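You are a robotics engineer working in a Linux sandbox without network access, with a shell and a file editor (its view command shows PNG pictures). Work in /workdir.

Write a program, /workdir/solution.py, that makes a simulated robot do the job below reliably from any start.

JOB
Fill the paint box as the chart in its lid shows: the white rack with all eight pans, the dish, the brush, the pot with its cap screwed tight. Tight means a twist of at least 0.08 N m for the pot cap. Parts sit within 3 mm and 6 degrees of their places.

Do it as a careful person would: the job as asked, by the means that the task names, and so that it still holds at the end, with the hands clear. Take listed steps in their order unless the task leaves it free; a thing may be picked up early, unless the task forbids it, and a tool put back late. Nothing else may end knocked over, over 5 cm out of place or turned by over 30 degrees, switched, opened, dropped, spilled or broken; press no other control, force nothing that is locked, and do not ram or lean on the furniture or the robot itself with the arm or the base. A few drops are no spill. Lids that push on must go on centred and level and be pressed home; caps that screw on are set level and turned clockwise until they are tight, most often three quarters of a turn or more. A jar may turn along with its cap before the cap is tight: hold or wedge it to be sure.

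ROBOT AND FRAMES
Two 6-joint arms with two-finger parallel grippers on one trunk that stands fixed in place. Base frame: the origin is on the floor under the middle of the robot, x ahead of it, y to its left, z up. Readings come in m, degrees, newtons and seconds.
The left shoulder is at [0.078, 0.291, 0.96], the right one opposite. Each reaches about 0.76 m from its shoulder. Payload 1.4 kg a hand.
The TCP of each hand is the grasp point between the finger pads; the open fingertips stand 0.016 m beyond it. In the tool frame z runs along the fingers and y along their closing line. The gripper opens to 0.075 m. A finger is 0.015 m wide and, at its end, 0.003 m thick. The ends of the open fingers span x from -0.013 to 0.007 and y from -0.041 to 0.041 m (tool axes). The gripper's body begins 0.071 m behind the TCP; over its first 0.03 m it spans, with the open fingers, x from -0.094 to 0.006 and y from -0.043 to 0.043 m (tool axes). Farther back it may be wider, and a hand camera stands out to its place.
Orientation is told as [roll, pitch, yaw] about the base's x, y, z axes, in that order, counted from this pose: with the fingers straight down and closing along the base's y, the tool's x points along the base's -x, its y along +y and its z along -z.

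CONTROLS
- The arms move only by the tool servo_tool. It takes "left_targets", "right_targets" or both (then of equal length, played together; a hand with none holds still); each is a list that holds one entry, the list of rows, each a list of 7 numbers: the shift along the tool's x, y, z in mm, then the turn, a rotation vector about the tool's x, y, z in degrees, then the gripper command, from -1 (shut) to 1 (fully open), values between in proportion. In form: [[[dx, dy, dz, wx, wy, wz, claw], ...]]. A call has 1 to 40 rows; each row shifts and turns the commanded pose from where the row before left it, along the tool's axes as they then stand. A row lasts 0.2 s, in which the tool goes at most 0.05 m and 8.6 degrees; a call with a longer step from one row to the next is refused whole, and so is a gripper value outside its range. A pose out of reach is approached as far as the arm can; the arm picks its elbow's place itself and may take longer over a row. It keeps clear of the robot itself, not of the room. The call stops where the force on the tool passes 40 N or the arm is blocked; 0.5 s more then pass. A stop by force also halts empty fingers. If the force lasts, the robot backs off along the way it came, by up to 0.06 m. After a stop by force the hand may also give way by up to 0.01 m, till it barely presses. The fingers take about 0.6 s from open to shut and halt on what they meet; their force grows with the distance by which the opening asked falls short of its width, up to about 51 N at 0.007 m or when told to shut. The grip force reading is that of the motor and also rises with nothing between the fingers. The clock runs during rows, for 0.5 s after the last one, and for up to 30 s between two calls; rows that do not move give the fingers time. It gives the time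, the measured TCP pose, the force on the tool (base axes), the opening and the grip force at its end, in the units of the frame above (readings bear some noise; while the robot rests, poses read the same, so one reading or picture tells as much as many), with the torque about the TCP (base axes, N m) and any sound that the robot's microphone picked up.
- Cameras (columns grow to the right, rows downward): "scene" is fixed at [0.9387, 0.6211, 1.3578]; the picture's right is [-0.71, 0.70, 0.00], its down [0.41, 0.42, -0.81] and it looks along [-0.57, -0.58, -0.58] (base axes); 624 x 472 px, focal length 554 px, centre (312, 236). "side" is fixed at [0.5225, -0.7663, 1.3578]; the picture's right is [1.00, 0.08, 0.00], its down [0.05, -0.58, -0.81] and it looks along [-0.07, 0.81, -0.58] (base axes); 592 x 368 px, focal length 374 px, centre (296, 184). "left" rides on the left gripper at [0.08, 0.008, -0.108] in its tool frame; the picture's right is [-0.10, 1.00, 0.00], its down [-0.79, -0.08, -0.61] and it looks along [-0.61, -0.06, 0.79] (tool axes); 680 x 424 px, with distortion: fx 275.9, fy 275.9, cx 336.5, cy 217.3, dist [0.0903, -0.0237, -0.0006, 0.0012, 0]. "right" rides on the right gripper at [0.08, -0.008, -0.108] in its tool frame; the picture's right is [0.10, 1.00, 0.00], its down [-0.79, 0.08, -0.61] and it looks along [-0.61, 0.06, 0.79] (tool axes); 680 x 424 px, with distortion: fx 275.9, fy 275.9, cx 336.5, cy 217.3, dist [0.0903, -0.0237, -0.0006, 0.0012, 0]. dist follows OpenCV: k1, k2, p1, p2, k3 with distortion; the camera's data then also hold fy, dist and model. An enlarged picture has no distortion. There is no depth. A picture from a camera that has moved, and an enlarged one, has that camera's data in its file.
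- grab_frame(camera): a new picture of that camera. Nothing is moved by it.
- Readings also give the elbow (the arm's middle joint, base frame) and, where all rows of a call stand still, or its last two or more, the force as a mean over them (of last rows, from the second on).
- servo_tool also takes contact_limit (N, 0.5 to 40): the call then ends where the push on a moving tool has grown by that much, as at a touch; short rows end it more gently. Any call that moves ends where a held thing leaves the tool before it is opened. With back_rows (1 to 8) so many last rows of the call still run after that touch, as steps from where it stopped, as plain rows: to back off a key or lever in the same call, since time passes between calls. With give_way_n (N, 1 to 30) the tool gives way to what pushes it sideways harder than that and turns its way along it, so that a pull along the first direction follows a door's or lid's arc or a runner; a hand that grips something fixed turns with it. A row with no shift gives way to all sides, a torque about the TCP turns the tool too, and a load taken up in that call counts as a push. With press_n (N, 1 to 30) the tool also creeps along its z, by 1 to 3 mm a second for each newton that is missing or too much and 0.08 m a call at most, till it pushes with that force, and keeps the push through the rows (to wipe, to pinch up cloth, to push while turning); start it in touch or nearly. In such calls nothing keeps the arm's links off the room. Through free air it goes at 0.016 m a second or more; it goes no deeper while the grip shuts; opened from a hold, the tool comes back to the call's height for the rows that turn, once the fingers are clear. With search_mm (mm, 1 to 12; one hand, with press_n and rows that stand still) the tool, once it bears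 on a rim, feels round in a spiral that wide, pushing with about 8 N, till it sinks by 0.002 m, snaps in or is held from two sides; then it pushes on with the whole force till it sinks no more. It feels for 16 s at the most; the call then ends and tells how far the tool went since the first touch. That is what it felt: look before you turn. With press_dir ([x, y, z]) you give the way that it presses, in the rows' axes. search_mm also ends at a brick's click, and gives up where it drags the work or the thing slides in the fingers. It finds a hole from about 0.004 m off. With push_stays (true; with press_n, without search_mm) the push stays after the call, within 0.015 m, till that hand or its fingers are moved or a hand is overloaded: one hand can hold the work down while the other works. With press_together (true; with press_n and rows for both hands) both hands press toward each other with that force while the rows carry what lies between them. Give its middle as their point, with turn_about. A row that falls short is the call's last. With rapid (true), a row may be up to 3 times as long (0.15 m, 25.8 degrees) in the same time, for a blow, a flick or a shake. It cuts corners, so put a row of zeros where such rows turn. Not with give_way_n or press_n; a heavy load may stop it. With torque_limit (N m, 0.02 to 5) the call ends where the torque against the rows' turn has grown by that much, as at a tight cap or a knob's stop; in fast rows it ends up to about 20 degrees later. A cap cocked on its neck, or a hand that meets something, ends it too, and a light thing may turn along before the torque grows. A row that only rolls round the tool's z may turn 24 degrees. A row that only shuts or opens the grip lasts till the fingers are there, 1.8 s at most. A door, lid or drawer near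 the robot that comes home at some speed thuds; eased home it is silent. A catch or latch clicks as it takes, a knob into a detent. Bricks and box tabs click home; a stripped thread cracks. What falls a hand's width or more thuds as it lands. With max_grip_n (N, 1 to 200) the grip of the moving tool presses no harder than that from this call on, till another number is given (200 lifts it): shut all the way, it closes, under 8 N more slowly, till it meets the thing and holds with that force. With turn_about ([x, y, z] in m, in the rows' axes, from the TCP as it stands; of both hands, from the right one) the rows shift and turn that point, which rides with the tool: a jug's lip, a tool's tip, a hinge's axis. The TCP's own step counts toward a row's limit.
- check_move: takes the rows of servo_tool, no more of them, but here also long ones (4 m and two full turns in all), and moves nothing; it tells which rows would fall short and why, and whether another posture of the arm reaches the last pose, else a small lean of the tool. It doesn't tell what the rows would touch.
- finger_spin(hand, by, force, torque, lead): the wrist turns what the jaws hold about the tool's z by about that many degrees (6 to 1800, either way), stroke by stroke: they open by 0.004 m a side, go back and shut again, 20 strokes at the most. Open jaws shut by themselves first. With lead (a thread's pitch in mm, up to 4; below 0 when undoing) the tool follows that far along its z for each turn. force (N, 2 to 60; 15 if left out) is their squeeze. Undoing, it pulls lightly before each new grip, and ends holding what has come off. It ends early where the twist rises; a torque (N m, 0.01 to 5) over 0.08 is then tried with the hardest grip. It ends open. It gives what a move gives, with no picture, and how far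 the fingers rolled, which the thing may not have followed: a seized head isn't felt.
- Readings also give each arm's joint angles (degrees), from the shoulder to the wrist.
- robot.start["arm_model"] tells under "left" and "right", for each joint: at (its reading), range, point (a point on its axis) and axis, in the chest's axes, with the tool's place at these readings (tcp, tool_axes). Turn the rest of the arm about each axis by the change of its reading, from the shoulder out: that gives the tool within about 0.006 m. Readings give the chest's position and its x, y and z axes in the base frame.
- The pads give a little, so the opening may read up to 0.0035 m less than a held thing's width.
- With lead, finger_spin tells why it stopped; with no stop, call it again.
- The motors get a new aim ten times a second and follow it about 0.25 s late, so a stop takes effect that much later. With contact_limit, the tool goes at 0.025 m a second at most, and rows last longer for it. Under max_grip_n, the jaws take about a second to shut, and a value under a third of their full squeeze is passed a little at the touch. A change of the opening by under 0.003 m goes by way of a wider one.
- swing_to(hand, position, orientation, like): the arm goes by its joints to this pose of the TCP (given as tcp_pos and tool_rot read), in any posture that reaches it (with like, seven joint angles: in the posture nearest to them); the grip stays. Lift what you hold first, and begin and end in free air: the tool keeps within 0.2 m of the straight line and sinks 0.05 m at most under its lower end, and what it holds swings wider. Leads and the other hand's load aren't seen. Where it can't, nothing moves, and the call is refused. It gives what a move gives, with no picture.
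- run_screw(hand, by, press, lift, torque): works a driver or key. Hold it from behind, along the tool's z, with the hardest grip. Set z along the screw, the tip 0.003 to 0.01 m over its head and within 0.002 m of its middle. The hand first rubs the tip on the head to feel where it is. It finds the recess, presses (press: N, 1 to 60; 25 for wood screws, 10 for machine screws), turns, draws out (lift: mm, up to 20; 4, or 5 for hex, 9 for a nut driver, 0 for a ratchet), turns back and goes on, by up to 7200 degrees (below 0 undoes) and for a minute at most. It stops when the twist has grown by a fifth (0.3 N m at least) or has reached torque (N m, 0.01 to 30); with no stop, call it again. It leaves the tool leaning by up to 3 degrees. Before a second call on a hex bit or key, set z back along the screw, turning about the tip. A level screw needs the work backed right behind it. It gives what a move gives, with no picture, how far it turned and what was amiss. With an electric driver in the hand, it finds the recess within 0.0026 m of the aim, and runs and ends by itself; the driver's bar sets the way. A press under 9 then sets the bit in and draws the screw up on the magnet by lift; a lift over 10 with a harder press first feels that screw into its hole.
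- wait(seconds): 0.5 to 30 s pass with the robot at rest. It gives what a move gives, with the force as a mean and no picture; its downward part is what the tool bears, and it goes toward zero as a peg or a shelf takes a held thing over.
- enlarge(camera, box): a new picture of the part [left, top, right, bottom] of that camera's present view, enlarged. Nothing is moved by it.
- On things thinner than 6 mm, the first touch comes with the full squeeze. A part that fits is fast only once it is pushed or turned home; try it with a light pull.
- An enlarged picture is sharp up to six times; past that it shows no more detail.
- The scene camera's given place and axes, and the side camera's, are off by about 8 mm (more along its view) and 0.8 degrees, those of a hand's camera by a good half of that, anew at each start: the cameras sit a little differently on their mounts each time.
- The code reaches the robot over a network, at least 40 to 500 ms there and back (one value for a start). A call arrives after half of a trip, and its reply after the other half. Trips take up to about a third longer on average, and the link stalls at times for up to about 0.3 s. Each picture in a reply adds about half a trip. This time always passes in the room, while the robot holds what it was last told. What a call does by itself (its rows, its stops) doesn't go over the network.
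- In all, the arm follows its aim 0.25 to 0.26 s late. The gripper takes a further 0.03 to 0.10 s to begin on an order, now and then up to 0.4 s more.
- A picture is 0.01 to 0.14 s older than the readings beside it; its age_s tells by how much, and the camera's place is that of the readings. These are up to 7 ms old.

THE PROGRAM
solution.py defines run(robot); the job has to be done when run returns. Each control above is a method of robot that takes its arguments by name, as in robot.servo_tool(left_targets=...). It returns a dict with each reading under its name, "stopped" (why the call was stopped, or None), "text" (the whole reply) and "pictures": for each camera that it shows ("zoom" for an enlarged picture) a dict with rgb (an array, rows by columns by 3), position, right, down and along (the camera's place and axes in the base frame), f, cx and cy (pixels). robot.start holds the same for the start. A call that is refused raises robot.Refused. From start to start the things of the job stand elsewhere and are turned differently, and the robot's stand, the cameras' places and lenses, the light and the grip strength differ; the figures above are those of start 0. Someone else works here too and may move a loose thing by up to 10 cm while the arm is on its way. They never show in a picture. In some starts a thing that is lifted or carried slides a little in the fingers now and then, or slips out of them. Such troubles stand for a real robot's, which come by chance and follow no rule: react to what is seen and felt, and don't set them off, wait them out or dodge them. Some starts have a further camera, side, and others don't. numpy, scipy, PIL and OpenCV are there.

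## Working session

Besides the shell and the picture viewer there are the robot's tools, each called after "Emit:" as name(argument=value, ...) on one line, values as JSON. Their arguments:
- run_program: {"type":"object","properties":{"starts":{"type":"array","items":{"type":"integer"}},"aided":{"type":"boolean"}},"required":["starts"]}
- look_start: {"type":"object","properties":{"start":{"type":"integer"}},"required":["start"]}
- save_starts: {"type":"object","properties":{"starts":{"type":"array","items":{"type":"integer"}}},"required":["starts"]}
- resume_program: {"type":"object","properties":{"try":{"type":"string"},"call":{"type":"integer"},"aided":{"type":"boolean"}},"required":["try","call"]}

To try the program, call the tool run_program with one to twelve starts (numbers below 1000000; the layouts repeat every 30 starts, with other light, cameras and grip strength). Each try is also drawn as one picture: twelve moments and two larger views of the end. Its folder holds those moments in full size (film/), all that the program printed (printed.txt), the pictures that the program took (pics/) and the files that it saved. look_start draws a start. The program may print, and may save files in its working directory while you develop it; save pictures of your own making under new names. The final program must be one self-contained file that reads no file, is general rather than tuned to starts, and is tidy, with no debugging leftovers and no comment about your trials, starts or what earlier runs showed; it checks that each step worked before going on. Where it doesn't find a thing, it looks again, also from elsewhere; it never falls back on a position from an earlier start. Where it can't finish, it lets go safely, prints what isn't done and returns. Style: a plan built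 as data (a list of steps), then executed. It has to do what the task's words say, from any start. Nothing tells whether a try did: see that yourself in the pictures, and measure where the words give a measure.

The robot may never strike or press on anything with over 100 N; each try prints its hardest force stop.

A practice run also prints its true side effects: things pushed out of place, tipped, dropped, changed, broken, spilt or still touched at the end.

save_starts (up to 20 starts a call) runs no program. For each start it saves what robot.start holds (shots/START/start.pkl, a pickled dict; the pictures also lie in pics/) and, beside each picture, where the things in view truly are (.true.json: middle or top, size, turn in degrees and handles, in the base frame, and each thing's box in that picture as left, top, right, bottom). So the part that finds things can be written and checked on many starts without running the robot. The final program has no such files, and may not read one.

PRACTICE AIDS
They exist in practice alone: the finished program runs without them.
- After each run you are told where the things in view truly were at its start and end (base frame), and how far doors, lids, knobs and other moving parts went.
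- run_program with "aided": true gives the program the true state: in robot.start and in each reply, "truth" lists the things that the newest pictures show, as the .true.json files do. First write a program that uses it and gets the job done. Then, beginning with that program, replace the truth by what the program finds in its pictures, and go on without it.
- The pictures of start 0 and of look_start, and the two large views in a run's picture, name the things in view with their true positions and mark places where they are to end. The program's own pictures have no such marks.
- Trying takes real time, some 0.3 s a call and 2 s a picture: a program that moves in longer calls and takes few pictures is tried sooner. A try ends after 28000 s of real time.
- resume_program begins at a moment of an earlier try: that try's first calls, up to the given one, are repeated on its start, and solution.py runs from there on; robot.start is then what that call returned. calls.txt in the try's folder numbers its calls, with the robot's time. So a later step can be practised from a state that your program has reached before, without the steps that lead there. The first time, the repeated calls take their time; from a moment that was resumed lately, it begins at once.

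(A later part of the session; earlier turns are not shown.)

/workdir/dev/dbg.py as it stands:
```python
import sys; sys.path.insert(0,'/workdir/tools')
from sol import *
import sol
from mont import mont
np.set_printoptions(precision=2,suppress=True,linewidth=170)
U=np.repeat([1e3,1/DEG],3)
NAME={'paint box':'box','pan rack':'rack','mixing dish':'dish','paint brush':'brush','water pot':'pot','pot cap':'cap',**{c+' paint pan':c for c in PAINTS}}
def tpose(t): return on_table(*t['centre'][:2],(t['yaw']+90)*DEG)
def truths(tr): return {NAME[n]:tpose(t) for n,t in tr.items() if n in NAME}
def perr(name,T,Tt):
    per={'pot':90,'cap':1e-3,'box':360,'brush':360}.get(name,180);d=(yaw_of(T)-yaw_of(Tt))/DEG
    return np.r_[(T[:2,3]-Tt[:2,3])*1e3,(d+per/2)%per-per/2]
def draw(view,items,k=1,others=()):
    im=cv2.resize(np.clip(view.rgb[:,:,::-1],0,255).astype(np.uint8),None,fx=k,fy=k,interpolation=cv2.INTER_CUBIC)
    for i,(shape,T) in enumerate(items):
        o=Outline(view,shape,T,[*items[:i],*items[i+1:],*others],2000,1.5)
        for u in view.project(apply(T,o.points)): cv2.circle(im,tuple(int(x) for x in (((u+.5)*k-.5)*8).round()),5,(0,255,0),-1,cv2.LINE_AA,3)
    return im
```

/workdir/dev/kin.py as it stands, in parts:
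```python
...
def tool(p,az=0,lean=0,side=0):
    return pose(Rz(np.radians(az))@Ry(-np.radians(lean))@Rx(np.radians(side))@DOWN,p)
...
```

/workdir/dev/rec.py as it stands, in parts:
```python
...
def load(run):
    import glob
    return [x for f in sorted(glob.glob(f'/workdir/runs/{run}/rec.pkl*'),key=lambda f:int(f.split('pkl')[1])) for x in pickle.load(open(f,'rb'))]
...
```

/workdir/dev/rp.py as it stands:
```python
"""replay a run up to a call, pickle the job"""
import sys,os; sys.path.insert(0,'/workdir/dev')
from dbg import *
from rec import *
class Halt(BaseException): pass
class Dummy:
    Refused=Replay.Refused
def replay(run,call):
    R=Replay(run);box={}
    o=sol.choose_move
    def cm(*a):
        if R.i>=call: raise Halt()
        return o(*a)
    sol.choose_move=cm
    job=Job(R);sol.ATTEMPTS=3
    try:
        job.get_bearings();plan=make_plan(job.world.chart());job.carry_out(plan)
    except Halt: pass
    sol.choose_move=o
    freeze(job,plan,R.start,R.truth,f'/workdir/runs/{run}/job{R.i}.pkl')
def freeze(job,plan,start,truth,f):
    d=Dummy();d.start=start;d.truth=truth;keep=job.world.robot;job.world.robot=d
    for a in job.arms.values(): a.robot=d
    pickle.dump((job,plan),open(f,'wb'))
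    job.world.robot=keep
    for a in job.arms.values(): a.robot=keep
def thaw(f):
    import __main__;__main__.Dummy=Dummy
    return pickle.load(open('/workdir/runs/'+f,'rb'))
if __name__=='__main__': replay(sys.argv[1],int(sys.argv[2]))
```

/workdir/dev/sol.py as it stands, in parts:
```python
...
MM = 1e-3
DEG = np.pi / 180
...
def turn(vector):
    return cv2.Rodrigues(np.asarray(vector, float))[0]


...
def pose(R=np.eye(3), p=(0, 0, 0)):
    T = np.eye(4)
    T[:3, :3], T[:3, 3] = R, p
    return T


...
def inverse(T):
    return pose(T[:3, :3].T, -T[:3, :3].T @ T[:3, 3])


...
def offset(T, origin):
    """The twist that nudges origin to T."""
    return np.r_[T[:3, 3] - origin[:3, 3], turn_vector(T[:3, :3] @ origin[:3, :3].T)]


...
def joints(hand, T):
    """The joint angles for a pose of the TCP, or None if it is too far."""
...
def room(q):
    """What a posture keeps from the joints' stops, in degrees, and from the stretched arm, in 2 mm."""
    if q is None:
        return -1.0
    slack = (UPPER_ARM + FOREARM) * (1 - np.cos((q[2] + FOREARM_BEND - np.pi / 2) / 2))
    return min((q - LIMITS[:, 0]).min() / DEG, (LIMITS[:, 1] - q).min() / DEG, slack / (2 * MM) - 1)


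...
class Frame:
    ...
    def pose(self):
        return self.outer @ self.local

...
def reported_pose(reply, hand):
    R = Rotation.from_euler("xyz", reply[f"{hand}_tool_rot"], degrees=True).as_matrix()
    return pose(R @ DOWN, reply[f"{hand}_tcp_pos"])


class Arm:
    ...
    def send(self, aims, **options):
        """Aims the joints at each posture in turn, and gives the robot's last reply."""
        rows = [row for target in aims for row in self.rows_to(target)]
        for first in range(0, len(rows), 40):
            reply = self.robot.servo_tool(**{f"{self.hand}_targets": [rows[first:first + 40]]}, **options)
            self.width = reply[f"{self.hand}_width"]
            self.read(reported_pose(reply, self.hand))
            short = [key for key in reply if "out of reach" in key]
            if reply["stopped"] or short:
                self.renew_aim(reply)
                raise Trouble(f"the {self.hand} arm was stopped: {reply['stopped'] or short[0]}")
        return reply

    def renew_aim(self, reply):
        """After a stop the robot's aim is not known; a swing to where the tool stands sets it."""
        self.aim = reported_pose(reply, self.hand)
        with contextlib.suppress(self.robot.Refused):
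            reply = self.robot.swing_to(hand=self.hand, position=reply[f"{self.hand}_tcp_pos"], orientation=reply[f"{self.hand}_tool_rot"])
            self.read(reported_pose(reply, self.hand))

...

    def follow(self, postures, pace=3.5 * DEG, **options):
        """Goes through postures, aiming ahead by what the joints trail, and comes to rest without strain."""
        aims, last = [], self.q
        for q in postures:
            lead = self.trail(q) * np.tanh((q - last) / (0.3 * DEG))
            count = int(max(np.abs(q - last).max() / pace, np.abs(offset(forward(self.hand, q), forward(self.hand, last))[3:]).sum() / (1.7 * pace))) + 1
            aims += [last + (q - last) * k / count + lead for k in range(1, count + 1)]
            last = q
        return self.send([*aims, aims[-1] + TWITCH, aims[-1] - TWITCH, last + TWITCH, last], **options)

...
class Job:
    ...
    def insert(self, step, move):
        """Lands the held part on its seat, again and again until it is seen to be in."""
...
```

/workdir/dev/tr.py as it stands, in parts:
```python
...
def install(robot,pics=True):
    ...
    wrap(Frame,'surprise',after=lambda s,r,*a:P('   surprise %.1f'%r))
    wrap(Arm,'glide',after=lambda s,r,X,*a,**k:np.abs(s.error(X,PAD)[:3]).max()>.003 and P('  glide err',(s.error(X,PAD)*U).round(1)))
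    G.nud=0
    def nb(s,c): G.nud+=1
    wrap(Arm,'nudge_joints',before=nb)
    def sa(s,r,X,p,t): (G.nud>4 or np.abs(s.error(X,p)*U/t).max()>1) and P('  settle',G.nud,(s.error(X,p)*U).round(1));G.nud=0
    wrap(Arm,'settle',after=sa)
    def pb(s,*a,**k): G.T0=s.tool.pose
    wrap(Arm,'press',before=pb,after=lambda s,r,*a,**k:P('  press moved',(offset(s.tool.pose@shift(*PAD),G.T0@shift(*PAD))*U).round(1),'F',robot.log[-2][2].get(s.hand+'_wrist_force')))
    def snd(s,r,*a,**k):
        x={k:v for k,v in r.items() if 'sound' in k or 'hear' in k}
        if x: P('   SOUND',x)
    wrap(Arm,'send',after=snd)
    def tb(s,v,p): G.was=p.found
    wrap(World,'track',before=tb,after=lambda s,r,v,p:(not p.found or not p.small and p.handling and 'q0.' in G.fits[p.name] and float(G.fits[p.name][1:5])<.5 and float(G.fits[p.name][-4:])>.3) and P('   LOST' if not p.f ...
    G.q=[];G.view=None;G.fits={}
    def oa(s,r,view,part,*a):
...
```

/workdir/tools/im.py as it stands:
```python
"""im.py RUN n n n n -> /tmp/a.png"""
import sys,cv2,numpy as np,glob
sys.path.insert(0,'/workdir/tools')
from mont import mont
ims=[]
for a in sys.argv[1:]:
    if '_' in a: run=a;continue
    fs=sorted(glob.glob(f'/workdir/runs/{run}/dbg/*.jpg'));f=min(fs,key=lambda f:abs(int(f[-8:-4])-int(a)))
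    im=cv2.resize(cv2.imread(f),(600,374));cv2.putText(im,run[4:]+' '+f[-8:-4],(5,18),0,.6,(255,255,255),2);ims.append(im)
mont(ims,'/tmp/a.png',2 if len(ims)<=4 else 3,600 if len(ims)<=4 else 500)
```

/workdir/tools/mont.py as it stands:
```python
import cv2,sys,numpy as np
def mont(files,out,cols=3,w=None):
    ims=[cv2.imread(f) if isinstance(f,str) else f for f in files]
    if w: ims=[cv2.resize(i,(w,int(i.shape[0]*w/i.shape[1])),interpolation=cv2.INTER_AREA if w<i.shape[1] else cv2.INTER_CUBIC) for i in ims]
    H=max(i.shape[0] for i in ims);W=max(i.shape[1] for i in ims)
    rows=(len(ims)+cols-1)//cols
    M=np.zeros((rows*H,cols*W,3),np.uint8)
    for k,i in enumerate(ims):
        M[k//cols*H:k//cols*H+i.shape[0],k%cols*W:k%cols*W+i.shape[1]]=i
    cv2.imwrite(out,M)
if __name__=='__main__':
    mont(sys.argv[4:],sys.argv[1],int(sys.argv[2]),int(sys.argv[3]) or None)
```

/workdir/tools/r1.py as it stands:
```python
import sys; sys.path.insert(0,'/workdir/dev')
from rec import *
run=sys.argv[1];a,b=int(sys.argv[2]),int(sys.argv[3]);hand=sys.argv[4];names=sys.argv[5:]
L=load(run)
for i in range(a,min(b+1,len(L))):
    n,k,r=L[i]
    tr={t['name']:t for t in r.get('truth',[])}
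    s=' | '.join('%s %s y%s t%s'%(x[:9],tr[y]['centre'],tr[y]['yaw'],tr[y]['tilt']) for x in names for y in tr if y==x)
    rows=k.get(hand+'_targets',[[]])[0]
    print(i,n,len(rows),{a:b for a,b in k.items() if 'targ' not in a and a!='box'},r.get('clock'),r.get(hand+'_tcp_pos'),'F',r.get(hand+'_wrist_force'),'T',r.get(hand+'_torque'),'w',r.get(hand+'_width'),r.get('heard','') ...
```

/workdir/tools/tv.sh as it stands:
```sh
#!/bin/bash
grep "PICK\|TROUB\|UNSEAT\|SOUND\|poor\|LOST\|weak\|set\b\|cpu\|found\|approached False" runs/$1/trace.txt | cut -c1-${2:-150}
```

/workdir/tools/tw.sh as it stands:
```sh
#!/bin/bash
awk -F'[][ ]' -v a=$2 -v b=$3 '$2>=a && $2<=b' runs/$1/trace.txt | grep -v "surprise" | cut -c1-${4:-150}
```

View /tmp/a.png

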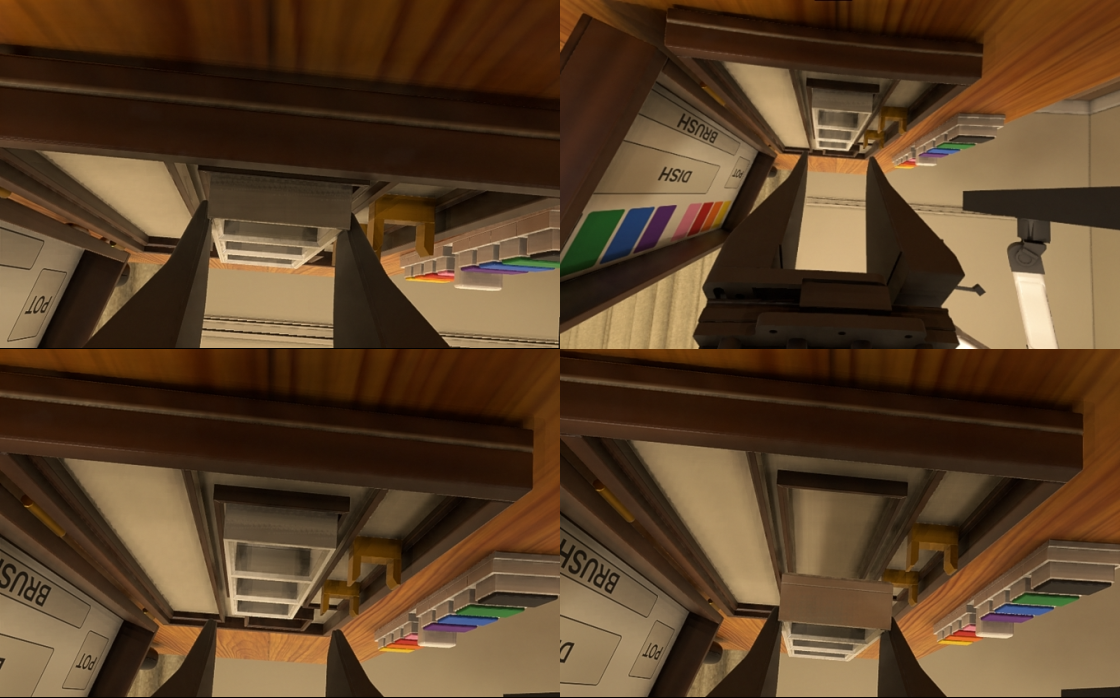

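```bash
cd /workdir && rm -rf src_old3 && cp -r src src_old3 && cp dev/sol.py dev/sol019.py && cat > tools/y1.py <<'E'
import sys,traceback; sys.path.insert(0,'/workdir/dev')
from rp import *
oi=Job.recover
def rec(s):
    e=sys.exc_info()[1]
    if e and s.world.robot.i>=int(sys.argv[2]):
        print(''.join(traceback.format_tb(e.__traceback__)[-3:])[-700:]);m=s.move
        print('local',offset(m.part.local,inverse(m.hold))*U,'q',m.arm.q/DEG, 'tool',m.arm.tool.pose[:3,3])
        tb=e.__traceback__
        while tb.tb_next: tb=tb.tb_next
        l=tb.tb_frame.f_locals
        for q in l.get('postures',[]): print(None if q is None else q/DEG,room(q))
        if 'T' in l: print(offset(l['T'],m.arm.tool.pose)*U)
        raise Halt()
    oi(s)
Job.recover=rec
replay(sys.argv[1],99999)
E
python tools/y1.py 019_start42 240 2>&1 | tail -22; grep -n "def room" -A8 src/a_frames.py; grep -n "LIMITS" src/a_frames.py
```

```text
Trouble: no way to bring the pink to its place.
Trouble: no way to bring the pink to its place.
Trouble: the left arm cannot reach there.
  File "/workdir/dev/sol.py", line 1877, in put
    self.set_down(move)
    ~~~~~~~~~~~~~^^^^^^
  File "/workdir/dev/sol.py", line 1711, in set_down
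    arm.glide(goal(6 * MM))
    ~~~~~~~~~^^^^^^^^^^^^^^
  File "/workdir/dev/sol.py", line 943, in glide
    raise Trouble(f"the {self.hand} arm cannot reach there")

local [ -6.83   2.2    3.58   1.11 -43.02   0.01] q [ 41.63  50.54  66.54  43.58 104.47  38.73] tool [ 0.46 -0.03  0.83]
None -1.0
None -1.0
[ 21.76  -3.36 -22.66   1.01  42.48   0.39]
164:def room(q):
165-    """What a posture keeps from the joints' stops, in degrees, and from the stretched arm, in 2 mm."""
166-    if q is None:
167-        return -1.0
168-    slack = (UPPER_ARM + FOREARM) * (1 - np.cos((q[2] + FOREARM_BEND - np.pi / 2) / 2))
169-    return min((q - LIMITS[:, 0]).min() / DEG, (LIMITS[:, 1] - q).min() / DEG, slack / (2 * MM) - 1)
34:LIMITS = np.array([[-148, 173], [-88, 118], [2, 175], [-88, 88], [2, 178], [-118, 118]]) * DEG
169:    return min((q - LIMITS[:, 0]).min() / DEG, (LIMITS[:, 1] - q).min() / DEG, slack / (2 * MM) - 1)
```

```bash
cd /workdir && for r in 46 32 33 35 36 38; do echo == $r; n=$(grep -m1 TROUBLE runs/019_start$r/trace.txt | awk -F'[][ ]' '{print $2}'); tools/tw.sh 019_start$r $((n-14)) $((n+3)) | tail -9; done
```

```text
== 46
[202 438]  SEAT black q0.68 c1.00 s0.99 [ 0.   0.5  0.  -0.2 -0.  -0.1] true [-0.1 -0.5  0.2] yaw 0 tilt 0
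[202 438] PICK rack left w 10.6 lean 24 cost 2.2 2.5  q [ -1.  42.  91.  24.  87. -14.]
[204 443]  approached True err [ 5.5 -2.7 -0.3] z 0.774 tilt 0
[211 458]   glide err [ 2.4 -0.1  4.6  0.  -0.6 -0.2]
[211 458]  held w 11.1 in hand [ 0.91 -0.01  0.07  0.03 -0.06 -0.02]
[214 463] TROUBLE the rack or the box is not where it should be
[215 469]  set down at [ 390. -120.] 0
== 32
[114 214]  approached True err [ 8.1  2.2 -0. ] z 0.768 tilt 0
[116 220]   glide err [ 1.5 -1.5  3.2 -0.1 -0.6 -0. ]
[121 227]  held w 28.9 in hand [ 0.34  0.02  0.89  0.   -0.43 -0.01]
[125 240]   sight [-0.6 -0.9 35.5 -0.1 -0.1  0.5] q [0.72, 0.48] true [-1.9 -1.5 36.2] yaw 1 tilt 0
[127 244]    poor orange 0.30 0.99
[127 244] TROUBLE the orange or the rack is not where it should be
[128 247]  set down at [420. 240.] 60
== 33
[88 179]   glide err [ 3.   0.   3.4 -0.1 -0.4  0.1]
[89 179]  SEAT purple q0.83 c1.00 s0.71 [-0.4  0.1 -0.  -0.1 -0.1 -0. ] true [-1.   0.1  0.2] yaw 0 tilt 0
[89 179] PICK red left w 30 lean 8 cost 1.1 2.0  q [  0.  34. 105.  32.  85. -30.]
[91 185]  approached True err [-0.7  4.2  0.4] z 0.768 tilt 0
[97 197]  held w 29.0 in hand [ 0.95 -0.01  0.9   0.    0.3  -0.01]
[100 201]   sight [-0.4 -0.  30.5 -0.3  0.3  0.5] q [0.74, 0.42] true [ 0.2  0.3 30.2] yaw 180 tilt 1
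[102 205]    poor red 0.29 0.99
[102 205] TROUBLE the red or the rack is not where it should be
[103 209]  set down at [420. 240.] -60
== 35
[466 948]   settle 8 [ 0.9  0.3  2.1  3.  -2.3 -0.4]
[475 963]    LOG 2.5 [0.1, 0.07, 0.14, 0.16] True [ 0.1 -0.  -2.5  0.2 -0.1  0. ]
[478 969]   settle 3 [-2.1 -1.1 -4.5  3.  -1.  -0.2]
[479 972] TROUBLE the cap is not held
[481 976]   glide err [-0.3 -1.5 -5.  -0.2  0.1  0.1]
[482 976] PICK cap left w 37 lean 46 cost 5.7 5.7  q [ 37.  60.  61.  20. 116.  26.]
== 36
[7 6]    found cap [ 413. -403.] err [16.4 -2.2  0. ] z 0.766 tilt 0
[11 20]    found pot [ 637. -373.] err [ 3.3  0.7 -0.2] z 0.774 tilt 0
[15 32] PICK pink left w 30 lean 8 cost 1.0 2.0  q [ 39.  33. 107.  34.  88. -27.]
[18 41]    weak box q0.41 c0.84 s0.52 err [ 4.8 -2.9  0. ] z 0.773 tilt 0
[18 41]  approached True err [ 3.9 -2.6  0.3] z 0.768 tilt 0
[21 48]    poor pink 0.31 1.00
[21 48] TROUBLE the pink is not between the fingers
[23 51]    weak box q0.39 c0.87 s0.49 err [ 4.4 -2.9 -0. ] z 0.773 tilt 0
[23 51] PICK pink left w 30 lean 16 cost 2.4 2.0  q [ 37.  28. 116.  24.  84. -28.]
== 38
[485 949]    LOG 5.9 [0.12, 0.08, 0.1, 0.06, 0.08, 0.08] False [ 0.1  0.  -5.9 -0.2 -0.1  0. ]
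[491 960]   settle 6 [-1.3 -1.1 -3.6  3.6 -0.2 -0.8]
[492 962] TROUBLE the cap is not held
[494 966]   glide err [-0.5 -0.8 -6.4 -0.3  0.3  0.1]
[495 966] PICK cap left w 37 lean 24 cost 3.6 3.6  q [ 34.  57.  59.  50. 108.  37.]
```

```bash
cd /workdir && python tools/r1.py 019_start42 238 250 left "pan rack" | cut -c1-220;  python tools/r1.py 019_start46 210 216 left "pan rack" | cut -c1-220; python tools/im.py 019_start42 242 019_start46 214 019_start32 127 019_start33 102 019_start36 21 019_start38 485
```

```text
238 grab_frame pan rack [0.623, 0.187, 0.774] y-91.0 t0
239 servo_tool 3 {'max_grip_n': 40} 426.5 [0.6183, 0.1867, 0.8019] F [0.9, 0.1, 0.8] T [0.0, 0.02, -0.02] w 0.011  pan rack [0.623, 0.188, 0.774] y-91.0 t0
240 servo_tool 10 {} 429.1 [0.6168, 0.1877, 0.8327] F [0.8, 0.0, -1.8] T [-0.04, -0.03, 0.02] w 0.011  pan rack [0.621, 0.188, 0.804] y-90.0 t1
241 servo_tool 22 {} 434.4 [0.456, -0.0322, 0.8299] F [0.3, -0.1, -1.4] T [-0.02, 0.02, 0.01] w 0.011  pan rack [0.463, -0.028, 0.8] y-90.0 t0
242 grab_frame pan rack [0.463, -0.028, 0.8] y-90.0 t0
243 servo_tool 10 {} 437.6 [0.4554, -0.0311, 0.8617] F [-1.3, 1.2, -2.5] T [-0.03, -0.04, -0.01] w 0.011  pan rack [0.462, -0.028, 0.832] y-90.0 t1
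244 servo_tool 3 {} 438.7 [0.4552, -0.0311, 0.8614] F [0.2, -0.7, 1.1] T [-0.01, 0.03, 0.0] w 0.0212  pan rack [0.461, -0.027, 0.774] y-90.0 t0
245 grab_frame pan rack [0.461, -0.027, 0.774] y-90.0 t0
246 servo_tool 14 {} 443.6 [0.3585, 0.1808, 0.9994] F [-0.2, -0.2, 0.4] T [-0.01, 0.01, 0.0] w 0.0212  pan rack [0.461, -0.027, 0.774] y-90.0 t0
247 grab_frame pan rack [0.461, -0.027, 0.774] y-90.0 t0
248 servo_tool 0 {} 449.2 [0.3583, 0.1808, 0.9994] F [1.3, -0.3, 0.4] T [-0.01, 0.02, -0.01] w 0.0212  pan rack [0.461, -0.027, 0.774] y-90.0 t0
249 grab_frame pan rack [0.461, -0.027, 0.774] y-90.0 t0
250 enlarge pan rack [0.461, -0.027, 0.774] y-90.0 t0
210 servo_tool 3 {'max_grip_n': 40} 454.8 [0.5329, 0.3151, 0.7991] F [-1.1, 0.1, 0.0] T [-0.02, -0.04, 0.01] w 0.0111  pan rack [0.539, 0.314, 0.774] y-100.0 t0
211 servo_tool 10 {} 457.6 [0.5308, 0.3151, 0.8292] F [-1.3, 0.4, -2.6] T [0.0, -0.06, 0.02] w 0.0111  pan rack [0.536, 0.314, 0.804] y-100.0 t1
212 servo_tool 23 {} 463.4 [0.532, 0.0212, 0.8417] F [2.5, -1.4, 0.2] T [-0.01, 0.02, 0.02] w 0.0111  pan rack [0.536, 0.022, 0.814] y-91.0 t1
213 grab_frame pan rack [0.536, 0.022, 0.814] y-91.0 t1
214 grab_frame pan rack [0.536, 0.022, 0.813] y-91.0 t1
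215 servo_tool 11 {} 469.1 [0.5318, 0.0222, 0.8746] F [3.4, -3.1, -2.4] T [0.0, 0.03, 0.04] w 0.0111  pan rack [0.536, 0.023, 0.846] y-91.0 t2
216 servo_tool 12 {} 472.7 [0.3803, -0.12, 0.8275] F [-2.4, 4.5, -2.3] T [-0.06, 0.02, 0.01] w 0.0111  pan rack [0.385, -0.118, 0.797] y-90.0 t1
```

View /tmp/a.png

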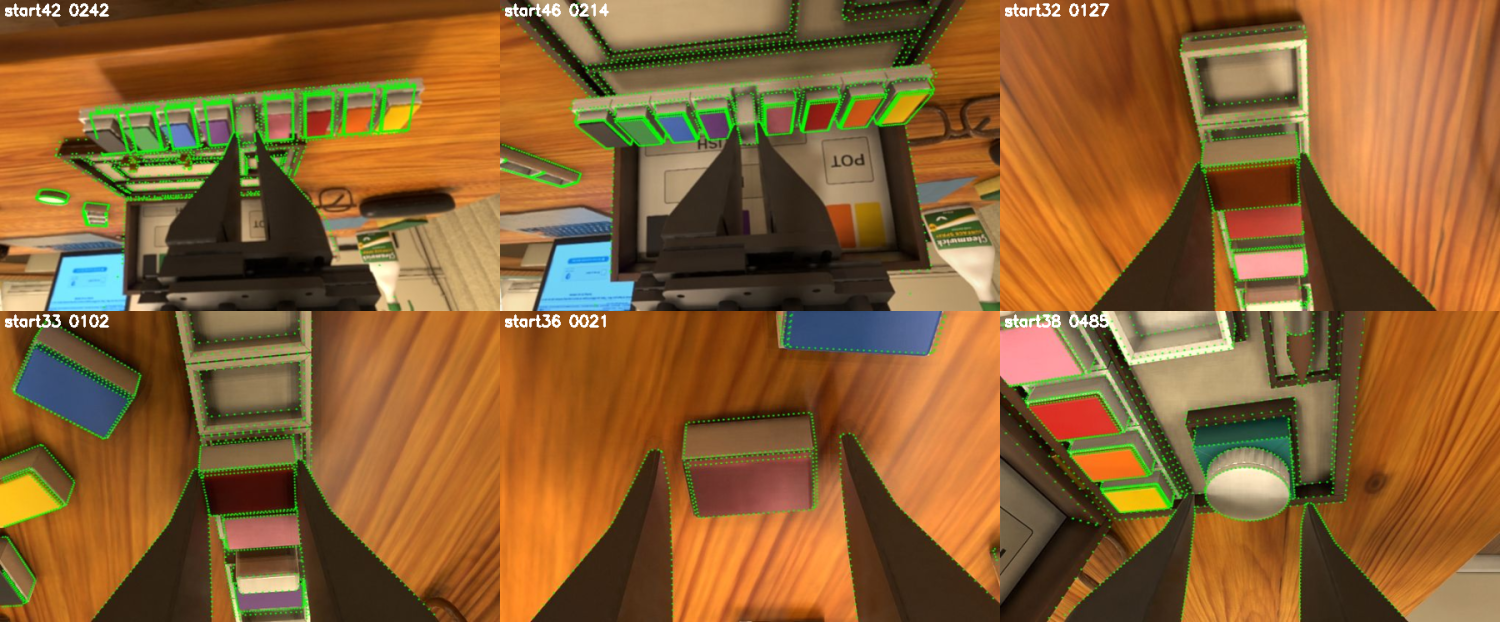

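```bash
cd /workdir && cat > tools/r6.py <<'E'
"""joint aims vs results: r6.py RUN a b hand"""
import sys; sys.path.insert(0,'/workdir/dev')
from dbg import *
from rec import *
L=load(sys.argv[1]);a,b,h=int(sys.argv[2]),int(sys.argv[3]),sys.argv[4];aim=reported_pose(L[0][2],h);last=None
for i,(n,k,r) in enumerate(L[:b+1]):
    peaks=[]
    for row in k.get(h+'_targets',[[]])[0]: aim=aim@pose(turn(np.array(row[3:6])*DEG),np.array(row[:3])*MM);peaks.append(aim)
    if n=='swing_to' or r.get('stopped'): aim=reported_pose(r,h)
    if h+'_tcp_pos' in r:
        q=joints(h,reported_pose(r,h))
        if i>=a and peaks: print(i,len(peaks),'peak',((joints(h,peaks[0])-last)/DEG).round(1),'aim',((joints(h,aim)-last)/DEG).round(1),'went',((q-last)/DEG).round(1),'F',r[h+'_wrist_force'],'w',r[h+'_width'])
        last=q
print(last/DEG)
E
python tools/r6.py 019_start38 482 492 left; tools/tw.sh 019_start38 440 496 | grep "LOG\|settle"; python tools/r6.py 019_start35 457 479 left; tools/tv.sh 019_start36 | tail -n 16
```

```text
[-31.49  -6.8  113.44  72.92  92.66  -7.4 ]
[442 870]   settle 6 [ 0.8  0.  -0.8  2.  -1.1 -0.7]
[453 889]    LOG 4.4 [0.05, 0.08, 0.09, 0.07, 0.05, 0.03] False [ 0.1 -0.  -4.4 -0.1  0.  -0. ]
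[456 896]   settle 3 [-0.2 -0.2 -2.1  2.6 -0.7 -0.7]
[467 915]    LOG 5.1 [0.07, 0.06, 0.07, 0.1, 0.08, 0.1] False [ 0.   0.  -5.1 -0.1 -0.   0. ]
[474 928]   settle 7 [-0.8 -0.9 -2.8  3.1 -1.  -0.2]
[485 949]    LOG 5.9 [0.12, 0.08, 0.1, 0.06, 0.08, 0.08] False [ 0.1  0.  -5.9 -0.2 -0.1  0. ]
[491 960]   settle 6 [-1.3 -1.1 -3.6  3.6 -0.2 -0.8]
[-32.56  -6.77 112.32  70.53  89.17  -9.04]
[329 682] PICK cap right w 37 lean 0 cost 0.9 2.3  q [-17.  40.  98.  43.  89.  -2.]
[331 696]    found dish [ 506. -432.] err [ 0.1 -3.5 -0.6] z 0.768 tilt 0
[331 696]    weak dish q0.35 c0.68 s0.55 err [ 0.1 -3.5 -0.6] z 0.768 tilt 0
[474 938] PICK box right w 6.7 lean 8 cost 0.9 1.0 spot q [ 15.  28. 116.  29.  90.  10.]
[476 945]    weak box q0.46 c1.00 s0.39 err [ 2.2 -2.7 -0.3] z 0.773 tilt 0
[481 955]  set down at [ 420.9  -159.45] -2
[488 972]    weak box q0.40 c1.00 s0.45 err [ 3.  -4.  -0.3] z 0.773 tilt 0
[488 972]  set [ 416.72 -160.72] err [ 2.7 -3.7 -0.2] z 0.773 tilt 0
[488 972] PICK box right w 6.7 lean 8 cost 1.0 1.0 spot q [  3.  31. 111.  31.  90.   4.]
[490 976]    weak box q0.45 c1.00 s0.42 err [ 2.8 -3.8 -0.2] z 0.773 tilt 0
[495 985]  set down at [ 433.89 -180.23] -3
[502 1000]    weak box q0.40 c1.00 s0.46 err [ 2.5 -4.2  0.1] z 0.773 tilt 0
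[502 1000]  set [ 426.35 -177.95] err [ 2.3 -3.9  0.2] z 0.773 tilt 0
[508 1026] PICK dish right w 46 lean 8 cost 1.7 1.0  q [-17.  54.  69.  49.  91.  14.]
[518 1054]    weak box q0.40 c1.00 s0.36 err [ 2.6 -3.7  0.1] z 0.773 tilt 0
[537 1109] cpu 141
```

```bash
cd /workdir && python tools/r6.py 019_start38 482 492 right;  python tools/r6.py 019_start35 457 479 right; tools/tv.sh 019_start38 | grep "PICK cap";  tools/tv.sh 019_start35 | grep "PICK cap"; tools/tv.sh 019_start36 | grep -A22 "PICK rack" | grep -v weak | head -24
```

```text
482 2 peak [-0.  -0.   0.  -0.  -0.   0.6] aim [-0. -0.  0. -0. -0. -0.] went [-0.  -0.2  0.2 -0.2 -0.   0. ] F [4.9, 2.6, 1.0] w 0.0349
483 3 peak [-0. -0.  0. -0.  0.  0.] aim [-0. -0.  0. -0.  0.  0.] went [-0.  -0.1  0.1 -0.1 -0.  -0. ] F [1.2, 0.7, 0.0] w 0.0482
484 35 peak [ 0.1  1.3 -2.   1.9  0.3  0.4] aim [ -3.5   4.2  -9.3   7.1 -30.7 -89.4] went [ -3.5   4.3 -10.1   7.7 -30.7 -89.2] F [4.1, 2.8, 0.8] w 0.0482
486 5 peak [ 0.   0.8  0.4 -0.7  1.3  0.4] aim [ 0.   0.8  0.2 -0.5  0.9 -0.4] went [ 0.1  0.5 -0.2 -0.   0.8 -0.5] F [4.5, 2.7, 0.7] w 0.0482
487 5 peak [-0.   0.   1.3 -1.2  0.   0.6] aim [-0.  -0.   1.  -0.9  0.  -0.3] went [-0.  -0.4  0.4 -0.6  0.  -0.6] F [1.1, 0.7, 0.8] w 0.0482
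488 5 peak [-0.   0.   1.8 -1.3  0.   1.4] aim [-0.   0.   1.3 -0.8  0.   0.2] went [ 0.1 -0.   1.4 -0.6  0.1  0.3] F [2.3, 1.2, -0.2] w 0.0482
489 5 peak [ 0.  -0.   0.  -0.8 -0.   1.6] aim [-0.  -0.   0.  -0.2 -0.   0.4] went [-0.   0.   1.  -0.9 -0.1  0.6] F [4.1, 3.0, 1.1] w 0.0482
490 5 peak [ 0.  -2.   0.  -0.   0.   0.6] aim [ 0.  -0.5  0.  -0.   0.  -0.2] went [-0.  -0.4 -0.9  0.5 -0.  -0.2] F [-3.8, -2.1, 0.4] w 0.0482
491 5 peak [ 0.  -0.   1.2 -0.8  0.   0.8] aim [ 0.  -0.   0.7 -0.4 -0.  -0.1] went [-0.   0.1 -0.3  0.2  0.  -0.1] F [5.3, 4.2, 0.4] w 0.0482
492 3 peak [-0.  0. -0.  0. -0. -0.] aim [-0.  0. -0.  0. -0. -0.] went [ 0.2 -0.4 -0.5  0.7 -0.3  0.1] F [7.1, 5.3, 3.9] w 0.0283
[ 34.23  68.76  32.9   63.26  71.49 -44.2 ]
457 26 peak [ 0.2 -2.   3.2 -1.7  0.5  0.5] aim [ -4.5  -3.8   9.1  -4.4 -29.  -57.9] went [ -4.4  -2.6   7.7  -3.6 -28.9 -57.8] F [7.3, 3.9, -0.2] w 0.0478
459 5 peak [-1.   0.6 -0.8  0.1 -1.7  0.6] aim [-0.7  0.6 -0.8  0.2 -1.4 -0. ] went [-0.7  2.1 -3.   1.2 -1.4 -0.1] F [4.7, 1.9, 0.4] w 0.0478
460 5 peak [ 0.   0.  -1.4  1.6  0.   0.3] aim [ 0.  -0.  -1.   1.   0.  -0.5] went [ 0.   0.8 -1.3  1.2  0.1 -0.5] F [6.4, 3.6, -1.3] w 0.0478
461 5 peak [-0.  -1.6  0.1 -0.   0.   1.2] aim [ 0.  -0.6  0.  -0.  -0.   0.2] went [ 0.1 -0.2 -0.6  0.4 -0.   0.4] F [3.2, 0.7, -0.3] w 0.0478
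462 5 peak [ 0.  -0.  -0.5  0.6 -0.   0.5] aim [ 0.  -0.  -0.3  0.2 -0.  -0.3] went [ 0.  -0.3  1.8 -0.8 -0.1 -0.3] F [8.6, 4.7, -1.2] w 0.0478
463 5 peak [-0.  -0.  -1.7  1.1  0.   0.6] aim [-0.  -0.  -1.3  0.5  0.  -0.2] went [ 0.  -0.3 -0.5  0.2  0.   0. ] F [6.1, 2.6, 0.0] w 0.0478
464 5 peak [ 0.  -0.1 -0.7 -0.   0.   0.4] aim [-0.  -0.  -0.2 -0.  -0.  -0.2] went [-0.   0.1 -1.5  0.7 -0.1 -0.2] F [-5.6, -2.7, 0.0] w 0.0478
465 5 peak [ 0.   0.   1.1 -0.8  0.7  0.6] aim [ 0.   0.   1.  -0.6  0.1  0. ] went [-0.1  0.3 -0.5 -0.   0.3 -0. ] F [4.5, 3.0, 0.0] w 0.0478
466 5 peak [ 0.  -0.   1.2 -0.6 -0.5  0.7] aim [ 0.   0.   0.8 -0.1 -0.2 -0. ] went [ 0.1 -0.2  1.7 -0.5 -0.2 -0.1] F [-3.0, -0.8, 0.2] w 0.0478
467 3 peak [-0.  -0.   0.1 -0.  -0.  -0. ] aim [-0.  -0.   0.1 -0.  -0.  -0. ] went [-0.   0.1 -0.4  0.1  0.1 -0.1] F [-7.2, -2.6, 0.1] w 0.0356
468 3 peak [ 0.6 -3.5  7.7 -4.3  3.   5.5] aim [ 1.4 -6.8 14.6 -9.8  7.6 15.4] went [  1.3  -6.1  13.9 -10.2   7.1  14.7] F [7.4, 3.5, -0.8] w 0.0356
469 3 peak [ 0.5 -1.7  2.7 -1.3  2.9  5.5] aim [ 1.3 -2.5  4.7 -2.9  7.9 15.1] went [ 1.1 -1.5  3.1 -2.8  7.  14.1] F [1.3, -0.3, -0.3] w 0.0356
470 3 peak [ 0.6 -0.4  1.3  0.2  3.4  5.8] aim [ 1.4  1.5 -1.1  2.3  8.4 15.4] went [ 1.2  0.3 -0.5  0.7  7.3 14.3] F [-5.1, -3.6, 0.2] w 0.0356
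471 3 peak [ 0.6  2.1 -2.2  3.1  3.5  5.9] aim [ 1.3  4.9 -8.   8.   8.2 15.8] went [ 1.1  3.4 -7.   6.   7.3 15. ] F [-8.1, -5.3, -0.5] w 0.0356
472 2 peak [ 0.   0.   0.  -0.   0.   0.7] aim [ 0.  0.  0. -0.  0.  0.] went [ 0.1  0.1 -0.5  0.1 -0.1 -0. ] F [8.1, 5.5, 2.4] w 0.0356
473 3 peak [ 0.   0.  -0.1  0.   0.   0. ] aim [ 0.   0.  -0.1  0.   0.   0. ] went [-0.  -0.3 -0.3  0.2 -0.  -0. ] F [1.2, 1.1, 0.0] w 0.0481
474 25 peak [-0.2 -0.8 -0.3  0.4  0.3  0.8] aim [ -4.7   4.   -8.7   6.  -28.6 -58.1] went [ -4.7   3.8  -9.    6.3 -28.8 -58. ] F [-5.2, -2.1, -0.4] w 0.0481
476 5 peak [ 0.   0.3  0.2 -0.7  1.2  1.1] aim [ 0.   0.4 -0.1 -0.4  0.8  0.2] went [-0.  -0.1 -0.7 -0.4  0.9  0.3] F [-4.4, -2.4, -0.6] w 0.0481
477 5 peak [-0.  -0.   1.8 -0.9  0.   1. ] aim [ 0.  -0.   1.6 -0.6  0.   0.1] went [ 0.1  0.6 -1.3  0.5 -0.   0. ] F [-3.4, -1.7, 0.5] w 0.0481
478 5 peak [ 0.  -0.1  2.1 -0.8 -0.   0.7] aim [-0.  -0.   1.7 -0.3  0.   0. ] went [ 0.   0.   0.7 -0.1  0.  -0.1] F [-5.3, -1.6, -0.6] w 0.0481
479 3 peak [-0. -0.  0. -0. -0. -0.] aim [-0. -0.  0. -0. -0. -0.] went [ 0.3 -1.  -0.4  0.6 -1.5  0.3] F [5.3, 3.1, 1.2] w 0.0031
[ 26.58  73.1   23.82  56.09  74.28 -30.68]
[325 652] PICK cap right w 37 lean 24 cost 1.6 4.0  q [ -9.  13. 142.   0.  84.  -6.]
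[495 966] PICK cap left w 37 lean 24 cost 3.6 3.6  q [ 34.  57.  59.  50. 108.  37.]
[395 816] PICK cap right w 37 lean 30 cost 2.0 5.4  q [  1.  27. 124.  -2.  91.   1.]
[482 976] PICK cap left w 37 lean 46 cost 5.7 5.7  q [ 37.  60.  61.  20. 116.  26.]
[209 412] PICK rack right w 10.6 lean 36 cost 3.9 2.6  q [ 46.  64.  51.  39. 114.  42.]
[212 430]    found dish [ 711. -111.] err [204.7 316.9  28.5] z 0.768 tilt 0
[236 474] PICK box right w 6.7 lean 8 cost 1.0 1.0 spot q [ -1.  34. 105.  33.  89.  -0.]
[242 487]  set down at [ 409.24 -172.07] 8
[249 502]  set [ 411.69 -168.05] err [ 2.7 -2.  -0.2] z 0.773 tilt 0
[249 502] PICK box right w 6.7 lean 8 cost 1.0 1.0 spot q [  2.  33. 107.  33.  88.  -7.]
[255 513]  set down at [ 396.69 -153.05] 8
[262 526]  set [ 400.81 -152.67] err [ 2.8 -2.7  0. ] z 0.773 tilt 0
[262 526] PICK box right w 6.7 lean 8 cost 1.0 0.9 spot q [  4.  31. 111.  31.  88.  -3.]
[268 537]  set down at [370.81 -92.67] 6
[275 553]  set [375.23 -89.99] err [ 2.2 -2.  -0.2] z 0.773 tilt 0
[275 553] PICK dish right w 46 lean 50 cost 7.2 4.3 spot q [ 20.  75.  42.  16. 105.  14.]
[275 553] TROUBLE no free way for the right arm
[277 561] PICK dish right w 46 lean 50 cost 9.2 4.3 spot q [ 20.  75.  42.  16. 105.  14.]
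[277 561] TROUBLE no free way for the right arm
[278 561] PICK dish right w 46 lean 50 cost 11.2 4.3 spot q [ 20.  75.  42.  16. 105.  14.]
[278 561] TROUBLE no free way for the right arm
[279 561] PICK brush right w 11.5 lean 0 cost 1.6 1.0  q [-21.  19. 134.  27.  89.  77.]
[303 622] PICK pot right w 40 lean 30 cost 2.8 2.2  q [-10.  63.  54.  36.  76. -24.]
[329 682] PICK cap right w 37 lean 0 cost 0.9 2.3  q [-17.  40.  98.  43.  89.  -2.]
[331 696]    found dish [ 506. -432.] err [ 0.1 -3.5 -0.6] z 0.768 tilt 0
```

```bash
cd /workdir && tools/tw.sh 019_start36 209 214; grep -c weak runs/019*/trace.txt | tr '\n' ' '; grep -h "found" runs/01[89]*/trace.txt | awk -F'[][ ]' '$2>25' | cut -c1-110; python tools/im.py 019_start36 211 212 331 476
```

```text
[209 412]  SEAT black q0.69 c1.00 s0.99 [ 0.  -0.6  0.8  0.8  0.1 -0. ] true [-0.6 -0.1  0.2] yaw 0 tilt 0
[209 412] PICK rack right w 10.6 lean 36 cost 3.9 2.6  q [ 46.  64.  51.  39. 114.  42.]
[212 430]    found dish [ 711. -111.] err [204.7 316.9  28.5] z 0.768 tilt 0
[212 430]  approached True err [ 5.9 -2.1 -0.7] z 0.774 tilt 0
[213 433]   glide err [ 1.6  2.1  4.5  0.4 -0.6  0.1]
runs/019_start32/trace.txt:0 runs/019_start33/trace.txt:0 runs/019_start35/trace.txt:0 runs/019_start36/trace.txt:10 runs/019_start38/trace.txt:0 runs/019_start41/trace.txt:1 runs/019_start42/trace.txt:2 runs/019_start46/trace.txt:0 [281 648]    found pot [378.   3.] err [5.4 0.5 0.7] z 0.774 tilt 0
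[212 430]    found dish [ 711. -111.] err [204.7 316.9  28.5] z 0.768 tilt 0
[331 696]    found dish [ 506. -432.] err [ 0.1 -3.5 -0.6] z 0.768 tilt 0
[160 317]    found pot [399. -66.] err [ 8.1 -7.6 -1.5] z 0.774 tilt 0
```

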